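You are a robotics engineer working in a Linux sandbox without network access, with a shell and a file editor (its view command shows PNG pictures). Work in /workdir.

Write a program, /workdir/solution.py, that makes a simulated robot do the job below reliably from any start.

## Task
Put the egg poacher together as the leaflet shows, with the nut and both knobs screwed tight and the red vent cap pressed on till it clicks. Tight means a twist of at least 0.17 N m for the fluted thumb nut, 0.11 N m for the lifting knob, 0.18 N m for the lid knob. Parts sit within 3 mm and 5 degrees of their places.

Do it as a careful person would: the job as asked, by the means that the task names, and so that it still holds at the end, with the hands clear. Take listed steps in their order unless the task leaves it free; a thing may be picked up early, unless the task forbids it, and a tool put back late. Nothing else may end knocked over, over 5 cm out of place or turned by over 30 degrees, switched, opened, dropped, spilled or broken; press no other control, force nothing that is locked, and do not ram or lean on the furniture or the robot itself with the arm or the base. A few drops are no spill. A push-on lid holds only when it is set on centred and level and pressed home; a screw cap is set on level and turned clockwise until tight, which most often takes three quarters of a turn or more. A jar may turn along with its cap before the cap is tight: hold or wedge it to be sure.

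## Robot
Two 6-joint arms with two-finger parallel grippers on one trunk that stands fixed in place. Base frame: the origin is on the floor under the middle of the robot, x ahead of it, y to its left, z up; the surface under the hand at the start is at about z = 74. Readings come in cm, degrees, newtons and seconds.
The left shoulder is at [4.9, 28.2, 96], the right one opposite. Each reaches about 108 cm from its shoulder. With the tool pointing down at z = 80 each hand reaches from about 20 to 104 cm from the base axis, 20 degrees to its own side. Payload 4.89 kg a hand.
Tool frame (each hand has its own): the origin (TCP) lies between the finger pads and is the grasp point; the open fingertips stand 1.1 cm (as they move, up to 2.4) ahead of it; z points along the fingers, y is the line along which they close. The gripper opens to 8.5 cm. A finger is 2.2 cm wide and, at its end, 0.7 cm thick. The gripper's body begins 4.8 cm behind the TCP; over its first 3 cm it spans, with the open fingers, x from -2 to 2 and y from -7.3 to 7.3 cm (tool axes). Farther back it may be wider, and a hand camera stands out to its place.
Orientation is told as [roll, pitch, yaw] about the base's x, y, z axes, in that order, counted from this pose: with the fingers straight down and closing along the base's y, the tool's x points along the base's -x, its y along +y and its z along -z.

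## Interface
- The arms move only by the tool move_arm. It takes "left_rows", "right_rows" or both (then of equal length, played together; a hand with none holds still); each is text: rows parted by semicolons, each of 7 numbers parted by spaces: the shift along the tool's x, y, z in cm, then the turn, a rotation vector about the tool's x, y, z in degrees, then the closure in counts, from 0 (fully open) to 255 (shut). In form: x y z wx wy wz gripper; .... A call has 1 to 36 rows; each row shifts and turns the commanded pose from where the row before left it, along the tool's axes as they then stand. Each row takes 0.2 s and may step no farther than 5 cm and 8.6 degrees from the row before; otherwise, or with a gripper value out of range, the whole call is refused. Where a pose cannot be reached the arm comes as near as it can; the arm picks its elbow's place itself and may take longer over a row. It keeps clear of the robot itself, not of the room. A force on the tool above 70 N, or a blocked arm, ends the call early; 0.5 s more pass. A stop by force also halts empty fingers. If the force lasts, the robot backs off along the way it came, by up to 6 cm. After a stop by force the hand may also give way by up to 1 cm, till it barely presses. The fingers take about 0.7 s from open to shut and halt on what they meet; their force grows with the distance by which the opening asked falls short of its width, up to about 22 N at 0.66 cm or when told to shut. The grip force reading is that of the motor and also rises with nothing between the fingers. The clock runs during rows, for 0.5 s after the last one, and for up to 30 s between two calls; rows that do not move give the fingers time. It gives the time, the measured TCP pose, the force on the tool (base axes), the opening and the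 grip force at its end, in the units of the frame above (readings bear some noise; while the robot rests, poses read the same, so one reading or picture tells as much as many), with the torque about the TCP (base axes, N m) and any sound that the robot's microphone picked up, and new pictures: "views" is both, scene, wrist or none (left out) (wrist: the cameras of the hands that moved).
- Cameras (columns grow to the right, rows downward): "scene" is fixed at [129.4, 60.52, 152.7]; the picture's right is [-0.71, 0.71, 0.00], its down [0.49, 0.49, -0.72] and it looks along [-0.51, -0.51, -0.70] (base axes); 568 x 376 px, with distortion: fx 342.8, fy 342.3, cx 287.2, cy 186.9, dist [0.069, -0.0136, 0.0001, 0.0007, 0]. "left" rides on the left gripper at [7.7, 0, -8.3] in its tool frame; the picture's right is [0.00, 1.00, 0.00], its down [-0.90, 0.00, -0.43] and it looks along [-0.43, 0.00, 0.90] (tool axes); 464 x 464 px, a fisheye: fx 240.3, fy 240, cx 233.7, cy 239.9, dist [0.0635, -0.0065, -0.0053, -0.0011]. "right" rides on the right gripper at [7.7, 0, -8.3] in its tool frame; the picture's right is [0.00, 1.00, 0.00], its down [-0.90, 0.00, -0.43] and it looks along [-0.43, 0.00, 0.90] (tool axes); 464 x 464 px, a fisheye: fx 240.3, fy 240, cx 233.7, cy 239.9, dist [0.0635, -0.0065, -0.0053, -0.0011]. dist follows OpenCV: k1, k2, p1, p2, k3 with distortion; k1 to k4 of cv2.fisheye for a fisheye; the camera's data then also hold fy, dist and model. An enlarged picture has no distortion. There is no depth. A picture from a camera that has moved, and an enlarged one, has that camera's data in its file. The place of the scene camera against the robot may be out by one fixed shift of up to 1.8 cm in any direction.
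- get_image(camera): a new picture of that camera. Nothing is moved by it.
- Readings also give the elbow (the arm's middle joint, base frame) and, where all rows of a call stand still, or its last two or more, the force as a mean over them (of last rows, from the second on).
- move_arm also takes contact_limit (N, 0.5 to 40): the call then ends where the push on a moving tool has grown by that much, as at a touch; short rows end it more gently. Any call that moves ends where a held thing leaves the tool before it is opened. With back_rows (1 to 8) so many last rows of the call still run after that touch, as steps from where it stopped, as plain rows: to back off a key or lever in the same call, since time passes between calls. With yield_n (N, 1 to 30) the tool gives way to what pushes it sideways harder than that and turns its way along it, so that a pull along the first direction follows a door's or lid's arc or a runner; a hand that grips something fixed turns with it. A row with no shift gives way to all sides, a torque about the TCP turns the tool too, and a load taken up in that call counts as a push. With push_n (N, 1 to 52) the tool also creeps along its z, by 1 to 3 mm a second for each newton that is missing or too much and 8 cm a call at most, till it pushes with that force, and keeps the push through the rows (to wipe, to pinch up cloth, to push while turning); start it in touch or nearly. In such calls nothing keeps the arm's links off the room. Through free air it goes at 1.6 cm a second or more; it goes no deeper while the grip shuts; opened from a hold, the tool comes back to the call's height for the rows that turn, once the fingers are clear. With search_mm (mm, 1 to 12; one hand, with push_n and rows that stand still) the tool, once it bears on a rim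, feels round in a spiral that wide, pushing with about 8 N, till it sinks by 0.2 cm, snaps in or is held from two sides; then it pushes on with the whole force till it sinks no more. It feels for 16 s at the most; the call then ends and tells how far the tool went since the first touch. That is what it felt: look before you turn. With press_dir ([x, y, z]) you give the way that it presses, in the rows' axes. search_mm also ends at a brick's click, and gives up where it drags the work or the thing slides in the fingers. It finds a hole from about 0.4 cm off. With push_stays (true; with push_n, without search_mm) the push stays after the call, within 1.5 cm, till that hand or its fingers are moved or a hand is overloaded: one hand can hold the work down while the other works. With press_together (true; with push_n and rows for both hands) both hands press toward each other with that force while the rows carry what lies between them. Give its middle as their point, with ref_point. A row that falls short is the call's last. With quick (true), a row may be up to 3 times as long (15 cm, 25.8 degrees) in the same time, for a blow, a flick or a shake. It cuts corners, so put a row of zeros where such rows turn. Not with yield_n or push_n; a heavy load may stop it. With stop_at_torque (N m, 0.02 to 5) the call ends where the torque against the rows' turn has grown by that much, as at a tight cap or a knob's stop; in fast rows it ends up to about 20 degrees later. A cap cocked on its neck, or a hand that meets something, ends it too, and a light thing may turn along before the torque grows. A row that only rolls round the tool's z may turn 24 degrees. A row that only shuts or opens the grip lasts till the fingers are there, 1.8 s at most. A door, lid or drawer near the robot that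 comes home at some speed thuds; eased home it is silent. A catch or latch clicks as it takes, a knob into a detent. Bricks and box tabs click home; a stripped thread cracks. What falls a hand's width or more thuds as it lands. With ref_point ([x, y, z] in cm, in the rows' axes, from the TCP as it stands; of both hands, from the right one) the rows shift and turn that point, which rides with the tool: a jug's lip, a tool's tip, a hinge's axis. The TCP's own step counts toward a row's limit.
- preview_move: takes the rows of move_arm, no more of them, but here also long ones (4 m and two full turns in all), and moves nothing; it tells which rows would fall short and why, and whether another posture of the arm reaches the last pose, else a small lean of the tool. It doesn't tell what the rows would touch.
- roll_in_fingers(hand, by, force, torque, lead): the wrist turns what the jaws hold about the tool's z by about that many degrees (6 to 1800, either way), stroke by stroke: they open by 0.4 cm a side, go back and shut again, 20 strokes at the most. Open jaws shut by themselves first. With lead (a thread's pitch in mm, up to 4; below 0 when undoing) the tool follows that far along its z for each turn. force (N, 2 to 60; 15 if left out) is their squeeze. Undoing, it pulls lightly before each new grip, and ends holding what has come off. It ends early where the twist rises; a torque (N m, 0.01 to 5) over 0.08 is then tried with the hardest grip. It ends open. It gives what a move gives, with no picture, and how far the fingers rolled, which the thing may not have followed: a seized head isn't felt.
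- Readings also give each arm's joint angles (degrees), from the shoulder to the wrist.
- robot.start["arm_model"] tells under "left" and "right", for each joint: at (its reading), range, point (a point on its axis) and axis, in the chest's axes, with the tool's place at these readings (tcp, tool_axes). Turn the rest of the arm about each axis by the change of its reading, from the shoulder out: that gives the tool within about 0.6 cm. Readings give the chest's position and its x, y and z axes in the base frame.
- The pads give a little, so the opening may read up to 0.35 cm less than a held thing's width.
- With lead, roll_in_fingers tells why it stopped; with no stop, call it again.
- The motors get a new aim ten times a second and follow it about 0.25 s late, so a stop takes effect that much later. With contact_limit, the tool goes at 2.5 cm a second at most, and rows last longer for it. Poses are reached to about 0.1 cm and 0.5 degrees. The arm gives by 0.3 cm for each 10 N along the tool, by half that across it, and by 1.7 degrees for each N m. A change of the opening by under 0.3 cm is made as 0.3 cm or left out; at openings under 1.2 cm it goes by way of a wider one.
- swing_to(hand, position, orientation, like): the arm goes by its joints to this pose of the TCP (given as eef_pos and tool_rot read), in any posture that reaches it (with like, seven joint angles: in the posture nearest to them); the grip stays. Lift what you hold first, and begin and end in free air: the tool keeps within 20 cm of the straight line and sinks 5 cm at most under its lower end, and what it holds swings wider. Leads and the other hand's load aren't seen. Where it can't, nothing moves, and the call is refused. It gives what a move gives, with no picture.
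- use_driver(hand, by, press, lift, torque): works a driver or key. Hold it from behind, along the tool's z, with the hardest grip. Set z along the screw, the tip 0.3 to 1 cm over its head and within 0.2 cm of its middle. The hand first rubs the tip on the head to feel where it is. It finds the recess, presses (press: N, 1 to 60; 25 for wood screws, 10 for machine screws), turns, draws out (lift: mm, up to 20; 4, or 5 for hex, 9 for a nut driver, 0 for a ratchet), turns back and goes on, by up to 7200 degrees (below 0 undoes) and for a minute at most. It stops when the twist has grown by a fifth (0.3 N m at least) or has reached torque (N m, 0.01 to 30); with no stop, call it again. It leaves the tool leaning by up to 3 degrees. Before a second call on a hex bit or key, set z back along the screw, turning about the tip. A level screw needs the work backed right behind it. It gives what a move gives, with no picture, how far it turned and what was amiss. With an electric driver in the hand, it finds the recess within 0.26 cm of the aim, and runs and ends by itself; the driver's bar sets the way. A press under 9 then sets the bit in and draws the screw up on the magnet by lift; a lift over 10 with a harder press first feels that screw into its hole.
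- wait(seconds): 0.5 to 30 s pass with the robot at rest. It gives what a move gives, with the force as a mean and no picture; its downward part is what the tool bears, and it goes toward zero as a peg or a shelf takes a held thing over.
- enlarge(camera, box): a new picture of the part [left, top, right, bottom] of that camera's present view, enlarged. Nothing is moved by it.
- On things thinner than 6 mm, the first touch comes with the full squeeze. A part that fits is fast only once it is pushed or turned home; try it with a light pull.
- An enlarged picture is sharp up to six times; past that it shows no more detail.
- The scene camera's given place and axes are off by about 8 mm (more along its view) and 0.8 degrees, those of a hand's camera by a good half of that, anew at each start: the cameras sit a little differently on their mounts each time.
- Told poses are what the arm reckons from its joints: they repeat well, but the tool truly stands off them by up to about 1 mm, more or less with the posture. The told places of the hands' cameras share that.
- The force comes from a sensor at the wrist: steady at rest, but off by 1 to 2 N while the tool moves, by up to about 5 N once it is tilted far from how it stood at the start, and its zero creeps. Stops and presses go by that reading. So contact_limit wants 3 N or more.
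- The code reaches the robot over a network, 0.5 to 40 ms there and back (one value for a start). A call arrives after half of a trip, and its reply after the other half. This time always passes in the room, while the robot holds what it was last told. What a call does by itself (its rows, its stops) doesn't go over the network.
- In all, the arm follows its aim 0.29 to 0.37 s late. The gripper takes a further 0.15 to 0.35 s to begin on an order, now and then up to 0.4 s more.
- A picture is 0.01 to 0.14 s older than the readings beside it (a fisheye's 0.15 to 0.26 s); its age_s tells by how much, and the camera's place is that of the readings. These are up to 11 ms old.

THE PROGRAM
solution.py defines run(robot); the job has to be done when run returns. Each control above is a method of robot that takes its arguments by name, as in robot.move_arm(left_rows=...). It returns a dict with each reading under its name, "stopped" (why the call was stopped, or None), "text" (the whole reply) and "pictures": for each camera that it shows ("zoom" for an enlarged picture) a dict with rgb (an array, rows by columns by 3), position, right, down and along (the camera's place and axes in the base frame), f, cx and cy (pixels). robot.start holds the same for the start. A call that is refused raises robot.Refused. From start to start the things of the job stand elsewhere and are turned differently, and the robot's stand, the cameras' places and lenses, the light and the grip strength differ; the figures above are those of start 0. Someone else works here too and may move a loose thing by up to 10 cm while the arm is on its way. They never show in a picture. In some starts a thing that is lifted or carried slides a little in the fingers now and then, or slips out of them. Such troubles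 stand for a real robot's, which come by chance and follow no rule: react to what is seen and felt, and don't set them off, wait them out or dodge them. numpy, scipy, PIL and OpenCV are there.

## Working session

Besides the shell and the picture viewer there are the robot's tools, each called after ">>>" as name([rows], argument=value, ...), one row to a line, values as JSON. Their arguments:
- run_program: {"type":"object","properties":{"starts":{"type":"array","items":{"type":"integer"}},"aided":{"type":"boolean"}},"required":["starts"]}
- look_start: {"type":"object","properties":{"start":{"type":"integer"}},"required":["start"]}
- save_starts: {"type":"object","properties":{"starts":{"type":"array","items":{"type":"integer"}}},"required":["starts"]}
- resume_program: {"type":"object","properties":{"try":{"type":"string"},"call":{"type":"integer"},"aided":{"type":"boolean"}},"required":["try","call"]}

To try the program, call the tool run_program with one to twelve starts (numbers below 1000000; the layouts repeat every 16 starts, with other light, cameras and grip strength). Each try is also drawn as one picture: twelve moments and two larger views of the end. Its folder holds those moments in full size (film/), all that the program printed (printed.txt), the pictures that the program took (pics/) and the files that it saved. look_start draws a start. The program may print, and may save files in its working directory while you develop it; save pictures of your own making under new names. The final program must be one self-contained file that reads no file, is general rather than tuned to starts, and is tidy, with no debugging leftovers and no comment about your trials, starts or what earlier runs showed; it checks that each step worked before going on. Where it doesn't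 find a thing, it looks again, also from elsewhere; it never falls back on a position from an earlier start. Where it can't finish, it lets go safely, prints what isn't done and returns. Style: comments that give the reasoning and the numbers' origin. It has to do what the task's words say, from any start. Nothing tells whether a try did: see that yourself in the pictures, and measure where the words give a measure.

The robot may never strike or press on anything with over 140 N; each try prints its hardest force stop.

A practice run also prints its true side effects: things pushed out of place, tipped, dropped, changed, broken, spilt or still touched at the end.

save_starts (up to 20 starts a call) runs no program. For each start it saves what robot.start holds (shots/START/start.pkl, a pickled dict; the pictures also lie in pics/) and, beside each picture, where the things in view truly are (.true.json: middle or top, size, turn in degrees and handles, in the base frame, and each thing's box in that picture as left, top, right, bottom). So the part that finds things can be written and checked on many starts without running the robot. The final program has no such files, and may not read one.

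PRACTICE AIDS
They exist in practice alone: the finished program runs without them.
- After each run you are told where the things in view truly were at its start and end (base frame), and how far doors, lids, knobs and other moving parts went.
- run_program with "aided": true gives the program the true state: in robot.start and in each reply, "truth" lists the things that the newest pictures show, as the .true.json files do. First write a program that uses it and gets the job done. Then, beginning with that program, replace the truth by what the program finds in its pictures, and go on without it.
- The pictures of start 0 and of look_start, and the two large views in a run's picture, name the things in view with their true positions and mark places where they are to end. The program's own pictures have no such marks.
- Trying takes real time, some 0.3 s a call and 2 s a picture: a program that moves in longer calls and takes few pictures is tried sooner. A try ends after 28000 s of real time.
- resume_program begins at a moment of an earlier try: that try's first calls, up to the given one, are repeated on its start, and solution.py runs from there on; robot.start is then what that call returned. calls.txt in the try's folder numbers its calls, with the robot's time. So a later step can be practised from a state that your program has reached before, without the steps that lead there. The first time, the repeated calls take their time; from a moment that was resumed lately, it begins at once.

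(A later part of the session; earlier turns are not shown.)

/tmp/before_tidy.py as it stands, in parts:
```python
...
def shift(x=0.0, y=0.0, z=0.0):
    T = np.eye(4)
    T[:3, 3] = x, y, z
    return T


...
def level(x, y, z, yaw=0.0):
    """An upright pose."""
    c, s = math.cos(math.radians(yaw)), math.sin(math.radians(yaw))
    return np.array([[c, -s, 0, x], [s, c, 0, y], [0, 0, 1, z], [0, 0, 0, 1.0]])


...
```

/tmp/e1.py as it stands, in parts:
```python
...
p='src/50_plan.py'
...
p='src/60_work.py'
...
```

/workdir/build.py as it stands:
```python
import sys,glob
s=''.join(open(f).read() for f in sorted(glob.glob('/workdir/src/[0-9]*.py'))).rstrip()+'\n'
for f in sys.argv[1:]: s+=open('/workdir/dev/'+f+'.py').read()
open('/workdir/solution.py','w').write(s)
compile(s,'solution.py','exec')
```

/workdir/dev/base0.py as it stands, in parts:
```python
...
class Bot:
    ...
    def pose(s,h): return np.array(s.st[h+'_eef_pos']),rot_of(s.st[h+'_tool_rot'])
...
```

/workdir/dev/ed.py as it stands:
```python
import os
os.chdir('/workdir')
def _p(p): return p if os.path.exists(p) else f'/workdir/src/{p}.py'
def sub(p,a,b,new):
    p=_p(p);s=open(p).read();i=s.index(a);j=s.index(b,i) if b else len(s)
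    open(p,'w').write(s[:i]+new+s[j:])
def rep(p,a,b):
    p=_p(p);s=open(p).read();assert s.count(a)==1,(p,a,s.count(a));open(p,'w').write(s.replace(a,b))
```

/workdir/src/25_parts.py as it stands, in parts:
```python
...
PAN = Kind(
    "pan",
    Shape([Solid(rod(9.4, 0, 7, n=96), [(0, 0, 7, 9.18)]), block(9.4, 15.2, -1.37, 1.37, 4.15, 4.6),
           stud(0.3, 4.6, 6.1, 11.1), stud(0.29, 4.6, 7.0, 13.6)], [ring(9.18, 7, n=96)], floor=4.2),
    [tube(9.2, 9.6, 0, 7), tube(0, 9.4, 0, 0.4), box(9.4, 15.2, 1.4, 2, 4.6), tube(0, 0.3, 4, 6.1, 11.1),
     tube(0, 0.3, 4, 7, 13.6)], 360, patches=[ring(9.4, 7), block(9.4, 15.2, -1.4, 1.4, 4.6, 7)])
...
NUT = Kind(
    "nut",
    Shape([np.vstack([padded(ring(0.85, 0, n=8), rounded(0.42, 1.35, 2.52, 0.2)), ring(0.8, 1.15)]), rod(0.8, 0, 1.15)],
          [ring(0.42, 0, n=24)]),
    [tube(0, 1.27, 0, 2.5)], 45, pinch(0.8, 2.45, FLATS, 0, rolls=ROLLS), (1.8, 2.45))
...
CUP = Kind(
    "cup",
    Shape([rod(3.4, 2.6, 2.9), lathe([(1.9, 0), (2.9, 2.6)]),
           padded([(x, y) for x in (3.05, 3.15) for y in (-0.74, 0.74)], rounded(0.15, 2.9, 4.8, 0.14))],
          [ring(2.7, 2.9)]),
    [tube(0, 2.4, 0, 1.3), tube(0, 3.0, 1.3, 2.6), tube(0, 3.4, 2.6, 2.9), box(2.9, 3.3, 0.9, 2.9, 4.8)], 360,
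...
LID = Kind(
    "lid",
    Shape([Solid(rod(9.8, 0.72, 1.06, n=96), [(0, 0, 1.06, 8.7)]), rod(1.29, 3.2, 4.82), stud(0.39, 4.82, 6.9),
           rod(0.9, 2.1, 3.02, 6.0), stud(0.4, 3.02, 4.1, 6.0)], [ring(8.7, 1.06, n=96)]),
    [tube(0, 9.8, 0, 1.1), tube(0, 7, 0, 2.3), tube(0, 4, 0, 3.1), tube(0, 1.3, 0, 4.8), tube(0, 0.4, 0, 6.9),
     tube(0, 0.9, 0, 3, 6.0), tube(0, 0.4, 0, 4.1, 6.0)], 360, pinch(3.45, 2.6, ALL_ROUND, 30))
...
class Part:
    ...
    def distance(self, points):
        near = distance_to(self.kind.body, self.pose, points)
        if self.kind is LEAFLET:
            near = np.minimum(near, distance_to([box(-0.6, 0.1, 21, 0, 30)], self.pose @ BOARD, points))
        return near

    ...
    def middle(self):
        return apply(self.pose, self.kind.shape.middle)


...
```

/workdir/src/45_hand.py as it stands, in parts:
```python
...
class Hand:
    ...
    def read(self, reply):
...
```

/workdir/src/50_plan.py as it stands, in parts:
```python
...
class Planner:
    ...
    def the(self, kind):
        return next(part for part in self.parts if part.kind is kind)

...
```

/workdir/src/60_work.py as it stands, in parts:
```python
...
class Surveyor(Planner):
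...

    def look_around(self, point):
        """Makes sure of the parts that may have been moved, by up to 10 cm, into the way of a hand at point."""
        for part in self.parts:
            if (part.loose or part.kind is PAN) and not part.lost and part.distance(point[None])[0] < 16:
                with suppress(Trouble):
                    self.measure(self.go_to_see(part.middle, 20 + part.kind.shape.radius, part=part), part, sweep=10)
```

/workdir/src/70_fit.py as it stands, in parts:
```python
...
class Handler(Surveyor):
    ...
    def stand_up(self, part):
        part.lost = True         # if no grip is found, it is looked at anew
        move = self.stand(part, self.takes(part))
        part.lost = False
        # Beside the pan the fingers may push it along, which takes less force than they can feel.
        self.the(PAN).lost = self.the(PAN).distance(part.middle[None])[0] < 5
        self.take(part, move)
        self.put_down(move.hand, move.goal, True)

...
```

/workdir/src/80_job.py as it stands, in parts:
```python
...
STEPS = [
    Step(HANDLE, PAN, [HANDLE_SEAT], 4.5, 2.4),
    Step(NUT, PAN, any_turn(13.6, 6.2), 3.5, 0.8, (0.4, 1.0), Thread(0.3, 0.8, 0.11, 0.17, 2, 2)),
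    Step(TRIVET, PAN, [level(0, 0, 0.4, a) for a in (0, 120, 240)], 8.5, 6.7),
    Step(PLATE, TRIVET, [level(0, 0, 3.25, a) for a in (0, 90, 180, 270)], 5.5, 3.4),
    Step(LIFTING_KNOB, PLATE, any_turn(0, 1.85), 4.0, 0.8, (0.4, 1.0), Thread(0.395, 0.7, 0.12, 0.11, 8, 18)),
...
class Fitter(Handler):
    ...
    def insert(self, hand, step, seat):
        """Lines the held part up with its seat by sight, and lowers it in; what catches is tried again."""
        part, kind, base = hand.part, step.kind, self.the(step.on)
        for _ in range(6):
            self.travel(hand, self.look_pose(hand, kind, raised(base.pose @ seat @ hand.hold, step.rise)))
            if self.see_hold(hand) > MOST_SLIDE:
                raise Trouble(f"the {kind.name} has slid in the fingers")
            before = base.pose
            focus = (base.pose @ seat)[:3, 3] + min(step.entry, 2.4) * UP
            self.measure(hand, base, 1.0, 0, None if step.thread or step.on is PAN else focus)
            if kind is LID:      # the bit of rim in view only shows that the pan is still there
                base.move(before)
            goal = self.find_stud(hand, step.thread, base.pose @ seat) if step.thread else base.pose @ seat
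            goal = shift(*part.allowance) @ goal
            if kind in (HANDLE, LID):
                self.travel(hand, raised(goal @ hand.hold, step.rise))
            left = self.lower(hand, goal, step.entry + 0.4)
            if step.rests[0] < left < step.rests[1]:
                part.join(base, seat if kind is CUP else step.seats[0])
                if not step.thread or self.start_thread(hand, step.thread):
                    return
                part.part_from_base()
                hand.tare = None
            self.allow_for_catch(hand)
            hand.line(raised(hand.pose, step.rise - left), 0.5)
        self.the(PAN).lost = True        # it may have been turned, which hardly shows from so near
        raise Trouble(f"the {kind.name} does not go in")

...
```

>>> resume_program(try="044_start95", call=615)

```text
start 95: the program ran to its end; ended at 1249 s after 46 calls; force stops 0; side effects: none; picture: runs/060_start95/film.png
truly, at the start (base frame, cm): poacher pan middle [79.0, -2.2, 77.5], turned 90.0 degrees; pan handle middle [97.0, -4.9, 74.8], turned -102.0 degrees; three-armed trivet middle [53.1, 40.7, 76.9], turned -118.0 degrees; cup plate middle [53.3, -35.4, 74.9], turned 2.0 degrees; poaching cup middle [66.9, 7.6, 76.4], turned 164.0 degrees; poaching cup middle [101.5, 14.1, 76.4], turned 81.0 degrees; poaching cup middle [78.8, 29.5, 76.4], turned 118.0 degrees; poaching cup middle [97.5, 26.0, 76.4], turned 115.0 degrees; poacher lid middle [92.7, -29.8, 77.4], turned -170.0 degrees; finger guard middle [71.7, -27.0, 74.6], turned 128.0 degrees; fluted thumb nut middle [99.5, 42.8, 75.2], turned 20.0 degrees; lifting knob middle [72.6, 37.5, 75.2], turned -145.0 degrees; lid knob middle [69.9, -42.3,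 75.5], turned -144.0 degrees; vent cap middle [82.8, 21.7, 74.8], turned -8.0 degrees; leaflet middle [50.7, -1.4, 87.3], turned 90.0 degrees
truly, at the end (base frame, cm): poacher pan middle [79.0, -2.2, 77.5], turned 89.0 degrees; pan handle middle [79.2, 13.9, 79.4], turned 89.0 degrees; cup plate middle [78.9, -5.0, 78.6], turned -1.0 degrees; poaching cup middle [82.6, -1.3, 77.8], turned 45.0 degrees; poaching cup middle [75.3, -1.3, 77.8], turned 136.0 degrees; poaching cup middle [75.2, -8.6, 77.8], turned -138.0 degrees; poaching cup middle [82.7, -8.8, 77.8], turned -45.0 degrees; poacher lid middle [79.0, -4.9, 83.7], turned 89.0 degrees; finger guard middle [79.0, -4.9, 85.8], turned 141.0 degrees; fluted thumb nut middle [79.1, 8.6, 81.4], turned 4.0 degrees; lifting knob middle [78.9, -5.0, 80.8], turned -121.0 degrees; lid knob middle [79.0, -4.9, 87.9], turned -106.0 degrees; vent cap middle [82.8, 21.7, 74.8], turned -8.0 degrees
(0, 0, 0) [-0.81 0.02 0.00 0.00 0.00 0.59] 1205
(2, 1, 13) [-0.00 0.00 0.00 0.00 0.00 0.53] 3
(-1, 3, -25) [-0.06 0.08 0.00 0.00 0.00 0.54] 8
(-4, -4, 6) [-0.71 0.31 0.00 0.00 0.00 -0.22] 10
(0.5, 0, -4) [-0.33 0.05 0.00 0.00 0.00 0.50] 17
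assembled
```

```bash
cd /workdir; cat > /tmp/p.py <<'E'
exec(open('/workdir/dev/ed.py').read())
rep('80_job','''        self.the(PAN).lost = True        # it may have been turned, which hardly shows from so near
''','''        self.doubt_pan()
''')
rep('70_fit','''        # Beside the pan the fingers may push it along, which takes less force than they can feel.
        self.the(PAN).lost = self.the(PAN).distance(part.middle[None])[0] < 5
''','''        if self.the(PAN).distance(part.middle[None])[0] < 5:     # it slides at less force than the fingers can feel
            self.doubt_pan()
''')
rep('60_work','''    def look_around(self, point):''','''    def doubt_pan(self):
        """The pan may have been turned, which hardly shows from near by. Once the lid is on, that is seen instead."""
        self.the(PAN).lost |= self.the(LID).loose

    def look_around(self, point):''')
E
python3 /tmp/p.py; cat > dev/xq.py <<'E'

# resume 046_start113 with a state from 047
_und=undump
def undump(f,robot=None):
    W=_und(f,robot)
    for h in W.hands:
        h.read(robot.start);h.aim=h.pose
    cups=[p for p in W.parts if p.kind is CUP]
    cups[0].pose=level(63.1,42.4,W.table,-80);cups[1].pose=level(57.7,19.0,W.table,-177)
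    h=W.hands[0];nut=W.the(NUT);h.closure=255
    nut.pose=shift(*h.pose[:2,3],W.table);nut.lost=True
    return W
del STEPS[2:]
E
python3 build.py hook st tr xq; echo 047_start113/state_166.pkl > dev/resume.txt
```

```text
(no output)
```

>>> resume_program(try="046_start113", call=183)

```text
start 113: the program ran to its end; ended at 8850 s after 2885 calls; force stops 1, the hardest at 95 N; side effects: none; picture: runs/061_start113/film.png
truly, at the start (base frame, cm): poacher pan middle [69.0, 2.8, 77.5], turned 90.0 degrees; pan handle middle [82.5, 28.3, 74.8], turned -26.0 degrees; three-armed trivet middle [40.6, 35.6, 76.9], turned 91.0 degrees; cup plate middle [53.3, -34.4, 74.9], turned -77.0 degrees; poaching cup middle [66.1, 19.5, 76.4], turned -180.0 degrees; poaching cup middle [63.5, 32.4, 76.4], turned -81.0 degrees; poaching cup middle [71.1, 48.9, 76.4], turned -65.0 degrees; poaching cup middle [52.1, 52.3, 76.4], turned 41.0 degrees; poacher lid middle [83.3, -25.4, 77.4], turned -49.0 degrees; finger guard middle [59.7, -16.2, 74.6], turned 89.0 degrees; fluted thumb nut middle [88.3, 13.0, 75.2], turned 138.0 degrees; lifting knob middle [82.5, 40.1, 75.2], turned -172.0 degrees; lid knob middle [71.1, -45.3, 75.5], turned -76.0 degrees; vent cap middle [72.3, 37.1, 74.8], turned 174.0 degrees; leaflet middle [40.4, 2.5, 87.3], turned 92.0 degrees
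truly, at the end (base frame, cm): poacher pan middle [69.0, 2.8, 77.5], turned 90.0 degrees; pan handle middle [69.0, 18.9, 79.2], turned 90.0 degrees; three-armed trivet middle [40.6, 35.6, 76.9], turned 91.0 degrees; cup plate middle [53.3, -34.4, 74.9], turned -77.0 degrees; poaching cup middle [57.7, 19.0, 76.4], turned -177.0 degrees; poaching cup middle [63.1, 42.4, 76.4], turned -80.0 degrees; poaching cup middle [71.1, 48.9, 76.4], turned -65.0 degrees; poaching cup middle [52.1, 52.3, 76.4], turned 41.0 degrees; poacher lid middle [83.3, -25.4, 77.4], turned -49.0 degrees; finger guard middle [59.7, -16.2, 74.6], turned 89.0 degrees; fluted thumb nut middle [69.2, 14.0, 75.1], turned -43.0 degrees; lifting knob middle [82.5, 40.1, 75.2], turned -172.0 degrees; lid knob middle [71.1, -45.3, 75.5], turned -76.0 degrees; vent cap middle [72.3, 37.1, 74.8], turned 174.0 degrees
Trying again, since the nut was not found again.
Trying again, since the nut is not where it was.
Trying again, since the nut needs another grip.
Trying again, since the nut needs another grip.
Trying again, since the nut needs another grip.
Trying again, since the nut needs another grip.
Trying again, since the nut needs another grip.
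Trying again, since the nut was not gripped.
Trying again, since the nut was not found again.
Trying again, since the nut was not found again.
Trying again, since the nut is not where it was.
Trying again, since the nut is not where it was.
Trying again, since the nut was not found again.
Trying again, since the nut was not found again.
Stopped the nut could not be fitted
```

```bash
cd /workdir/runs/061_start113; grep -v "^  #\|^    ev\|^hint\|^CLUES\|see settled" log.txt | cut -c1-170 | head -40; echo ...; grep -n "EXAMINED True\|TROUBLE\|^TAKE\|^STAND\|see seize" log.txt | cut -c1-190 | head -70; grep -n "force on the tool\|blocked\|leant" log.txt | cut -c1-350 | head
```

```text
FIND nut
EXAMINE (69.57 23.23 75.83 y2.2 t116.5)
see examine nut (68.92 22.34 75.55 y0.2 t127.2) moved [-0.34 0.34 -0.01 0.40 -0.82 -10.72] share 0.19
EXAMINED False (68.92 22.34 75.55 y0.2 t127.2) fallen True (14s)
EXAMINE (67.82 17.92 76.26 y-4.3 t115.5)
see examine nut (67.91 16.98 73.95 y18.0 t12.3) moved [-0.02 0.00 0.00 -0.04 0.22 0.33] share 0.11
EXAMINED False (67.91 16.98 73.95 y18.0 t12.3) fallen True (19s)
EXAMINE (65.76 11.77 74.82 y9.0 t60.1)
see examine nut (68.34 12.33 74.16 y21.3 t23.1) moved [-0.01 0.00 0.00 -0.16 0.10 -0.39] share 0.26
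EXAMINED False (68.34 12.33 74.16 y21.3 t23.1) fallen True (18s)
EXAMINE (69.62 21.72 75.30 y1.4 t90.8)
see examine nut (67.14 20.53 73.81 y-8.9 t7.6) moved [0.05 0.05 -0.16 -0.08 0.27 -8.79] share 0.06
EXAMINED False (67.14 20.53 73.81 y-8.9 t7.6) fallen True (14s)
EXAMINE (40.46 21.21 75.45 y87.9 t89.6)
see examine nut (42.96 22.24 74.53 y9.6 t47.2) moved [0.02 0.02 -0.03 0.75 0.01 3.24] share 0.12
EXAMINED False (42.96 22.24 74.53 y9.6 t47.2) fallen True (16s)
EXAMINE (65.46 12.23 74.81 y-3.3 t69.0)
see examine nut (67.82 13.03 73.98 y17.5 t6.8) moved [0.04 -0.05 -0.01 -1.19 -0.27 1.01] share 0.21
EXAMINED False (67.82 13.03 73.98 y17.5 t6.8) fallen True (15s)
EXAMINE (65.73 17.69 74.72 y1.4 t61.9)
see examine nut (68.78 19.69 76.70 y11.5 t122.9) moved [0.55 -0.16 0.00 -0.27 -0.28 14.61] share 0.12
EXAMINED False (68.78 19.69 76.70 y11.5 t122.9) fallen True (20s)
EXAMINE (69.41 23.13 75.33 y6.0 t101.2)
see examine nut (69.23 21.53 76.19 y7.7 t128.4) moved [-0.05 0.05 0.00 0.26 0.46 0.84] share 0.11
EXAMINED False (69.23 21.53 76.19 y7.7 t128.4) fallen True (19s)
EXAMINE (68.29 45.46 74.51 y-2.5 t56.1)
see examine nut (68.47 45.51 73.92 y-22.7 t42.6) moved [-0.12 0.29 -0.04 0.11 0.65 -14.30] share 0.26
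EXAMINED False (68.47 45.51 73.92 y-22.7 t42.6) fallen True (14s)
EXAMINE (70.25 44.40 74.61 y2.2 t49.3)
see examine nut (72.41 44.75 74.31 y8.1 t27.6) moved [-0.13 0.25 -0.02 0.34 0.24 8.43] share 0.20
EXAMINED False (72.41 44.75 74.31 y8.1 t27.6) fallen True (18s)
EXAMINE (68.03 27.71 74.67 y-18.5 t55.7)
see examine nut (70.33 26.34 74.71 y3.4 t56.1) moved [-0.01 0.01 0.01 0.36 0.47 0.63] share 0.08
EXAMINED False (70.33 26.34 74.71 y3.4 t56.1) fallen True (17s)
EXAMINE (57.56 22.94 74.53 y20.8 t59.2)
see examine nut (56.05 21.31 74.62 y-7.4 t37.4) moved [-0.02 -0.01 -0.08 0.03 -0.11 -1.34] share 0.13
EXAMINED False (56.05 21.31 74.62 y-7.4 t37.4) fallen True (20s)
EXAMINE (80.39 66.83 76.57 y151.9 t119.6)
see examine nut (79.82 65.34 74.39 y-30.7 t44.9) moved [0.01 -0.13 -0.12 -0.75 -0.21 -22.30] share 0.14
EXAMINED False (79.82 65.34 74.39 y-30.7 t44.9) fallen True (23s)
...
333:TROUBLE in examine : a move was refused: row 1 steps farther than a row can; nothing moved
584:TROUBLE in examine : the left arm was stopped: stopped in row 2 (left hand): the force on the tool passed its limit at 95 N (the readings are from after the stop); the commanded pose is 
946:TROUBLE in find_again : the nut was not found again
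1623:EXAMINED True (60.43 -7.02 74.34 y23.1 t42.0) fallen True (21s)
1625:STAND 389 takes, cost 9.6 (57.75 -8.06 74.12 y53.3 t10.0) (0s)
1626:TAKE nut (60.43 -7.02 74.34 y23.1 t42.0) left lean 24 cost 2.7 width 2.45 fits False draw None
1629:see seize nut (60.43 -7.07 74.34 y23.0 t42.0) moved [-0.01 -0.04 -0.02 0.08 0.02 -0.10] share 0.06
1631:TROUBLE in take : the nut is not where it was
1679:EXAMINED True (44.22 -16.21 82.84 y-8.0 t14.6) fallen True (19s)
1681:STAND 54 takes, cost 8.4 (54.75 -5.06 73.98 y22.0 t0.0) (1s)
1682:TAKE nut (44.22 -16.21 82.84 y-8.0 t14.6) left lean 52 cost 2.4 width 2.45 fits False draw None
1685:see seize nut (45.10 -15.31 82.84 y-11.0 t14.6) moved [0.72 1.01 -0.24 -0.74 -0.17 -2.93] share 0.52
1690:TROUBLE in take : the nut needs another grip
1691:STAND 16 takes, cost 9.0 (45.75 -23.06 73.98 y49.0 t0.0) (1s)
1692:TAKE nut (45.10 -15.31 82.84 y-11.0 t14.6) right lean 47 cost 2.4 width 2.45 fits False draw None
1696:see seize nut (44.55 -15.92 82.84 y-15.0 t14.6) moved [-0.40 -0.70 0.14 -0.99 -0.22 -3.91] share 0.51
1700:TROUBLE in take : the nut needs another grip
1701:STAND 47 takes, cost 7.3 (54.75 -8.06 73.98 y-15.0 t0.0) (1s)
1702:TAKE nut (44.55 -15.92 82.84 y-15.0 t14.6) left lean 43 cost 1.8 width 2.45 fits False draw None
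1706:see seize nut (45.07 -15.12 82.84 y-13.2 t14.6) moved [0.27 0.90 -0.12 0.45 0.10 1.79] share 0.59
1711:TROUBLE in take : the nut needs another grip
1712:STAND 6 takes, cost 9.2 (45.75 -23.06 73.98 y-13.2 t0.0) (0s)
1713:TAKE nut (45.07 -15.12 82.84 y-13.2 t14.6) right lean 47 cost 2.4 width 2.45 fits False draw None
1717:see seize nut (45.85 -15.52 82.84 y-11.3 t14.6) moved [0.83 -0.21 -0.20 0.46 0.10 1.81] share 0.41
1721:TROUBLE in take : the nut needs another grip
1722:STAND 286 takes, cost 5.4 (45.75 -23.06 73.98 y-41.3 t0.0) (1s)
1723:TAKE nut (45.85 -15.52 82.84 y-11.3 t14.6) right lean 48 cost 1.9 width 2.45 fits False draw None
1727:see seize nut (44.92 -15.65 82.84 y-13.9 t14.6) moved [-0.86 -0.32 0.24 -0.64 -0.14 -2.52] share 0.46
1729:TROUBLE in take : the nut needs another grip
1730:STAND 19 takes, cost 9.9 (45.75 -23.06 73.98 y-13.9 t0.0) (0s)
1731:TAKE nut (44.92 -15.65 82.84 y-13.9 t14.6) right lean 47 cost 2.4 width 2.45 fits False draw None
1734:see seize nut (44.85 -15.70 82.84 y-21.2 t14.6) moved [-0.05 -0.07 0.02 -1.78 -0.40 -7.00] share 0.42
1742:TROUBLE in take : the nut was not gripped
3008:TROUBLE in find_again : the nut was not found again
3144:TROUBLE in examine : a move was refused: row 1 steps farther than a row can; nothing moved
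3458:TROUBLE in examine : a move was refused: row 1 steps farther than a row can; nothing moved
3921:TROUBLE in examine : a move was refused: row 1 steps farther than a row can; nothing moved
4140:TROUBLE in examine : a move was refused: row 1 steps farther than a row can; nothing moved
4181:TROUBLE in find_again : the nut was not found again
4314:TROUBLE in examine : a move was refused: row 1 steps farther than a row can; nothing moved
4445:EXAMINED True (47.97 26.23 74.78 y16.3 t43.1) fallen True (18s)
4447:STAND 686 takes, cost 1.7 (54.75 27.94 73.98 y16.3 t0.0) (1s)
4448:TAKE nut (47.97 26.23 74.78 y16.3 t43.1) left lean 18 cost 0.4 width 2.45 fits False draw None
4451:see seize nut (48.05 27.45 74.78 y14.2 t43.1) moved [0.25 0.85 -0.83 -0.32 -1.39 -1.52] share 0.11
4453:TROUBLE in take : the nut is not where it was
4898:TROUBLE in examine : a move was refused: row 1 steps farther than a row can; nothing moved
5005:EXAMINED True (48.07 25.48 74.12 y4.7 t45.2) fallen True (21s)
5007:STAND 375 takes, cost 4.1 (36.75 27.94 73.98 y64.7 t0.0) (1s)
5008:TAKE nut (48.07 25.48 74.12 y4.7 t45.2) right lean 24 cost 1.2 width 2.45 fits False draw None
5011:see seize nut (48.03 25.72 74.12 y4.8 t45.2) moved [-0.02 0.17 -0.17 0.00 0.03 0.03] share 0.01
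5013:TROUBLE in take : the nut is not where it was
6225:TROUBLE in find_again : the nut was not found again
6673:TROUBLE in examine : there is no free way
7385:TROUBLE in find_again : the nut was not found again
583:  #395 t961.9 move_arm3  l p[56.38 105.87 85.02] r[4.3 -24.0 -58.3] F[-4.5 -2.7 1.5] T[-0.07 -0.11 0.0] op7.75 stops so far: 1, the hardest at 95 N | stopped in row 2 (left hand): the force on the tool passed its limit at 95 N (the readings are from after the stop); the commanded pose is now the measured one
584:TROUBLE in examine : the left arm was stopped: stopped in row 2 (left hand): the force on the tool passed its limit at 95 N (the readings are from after the stop); the commanded pose is now the measured one
```

```bash
cd /workdir; ls; wc -l src/*
```

```text
build.py
dev
final_046.py
pics
runs
shots
solution.py
src
src_bak_ctx10
src_bak_ctx11
src_bak_ctx12
src_bak_ctx13
src_bak_ctx14
src_bak_ctx15
src_bak_ctx7
src_bak_ctx9
start0
    21 src/00_head.py
    79 src/10_geom.py
   153 src/20_shape.py
   283 src/25_parts.py
   255 src/30_view.py
   192 src/35_find.py
   110 src/40_arm.py
   163 src/45_hand.py
   394 src/50_plan.py
   379 src/60_work.py
   171 src/70_fit.py
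   491 src/80_job.py
  2691 total
```

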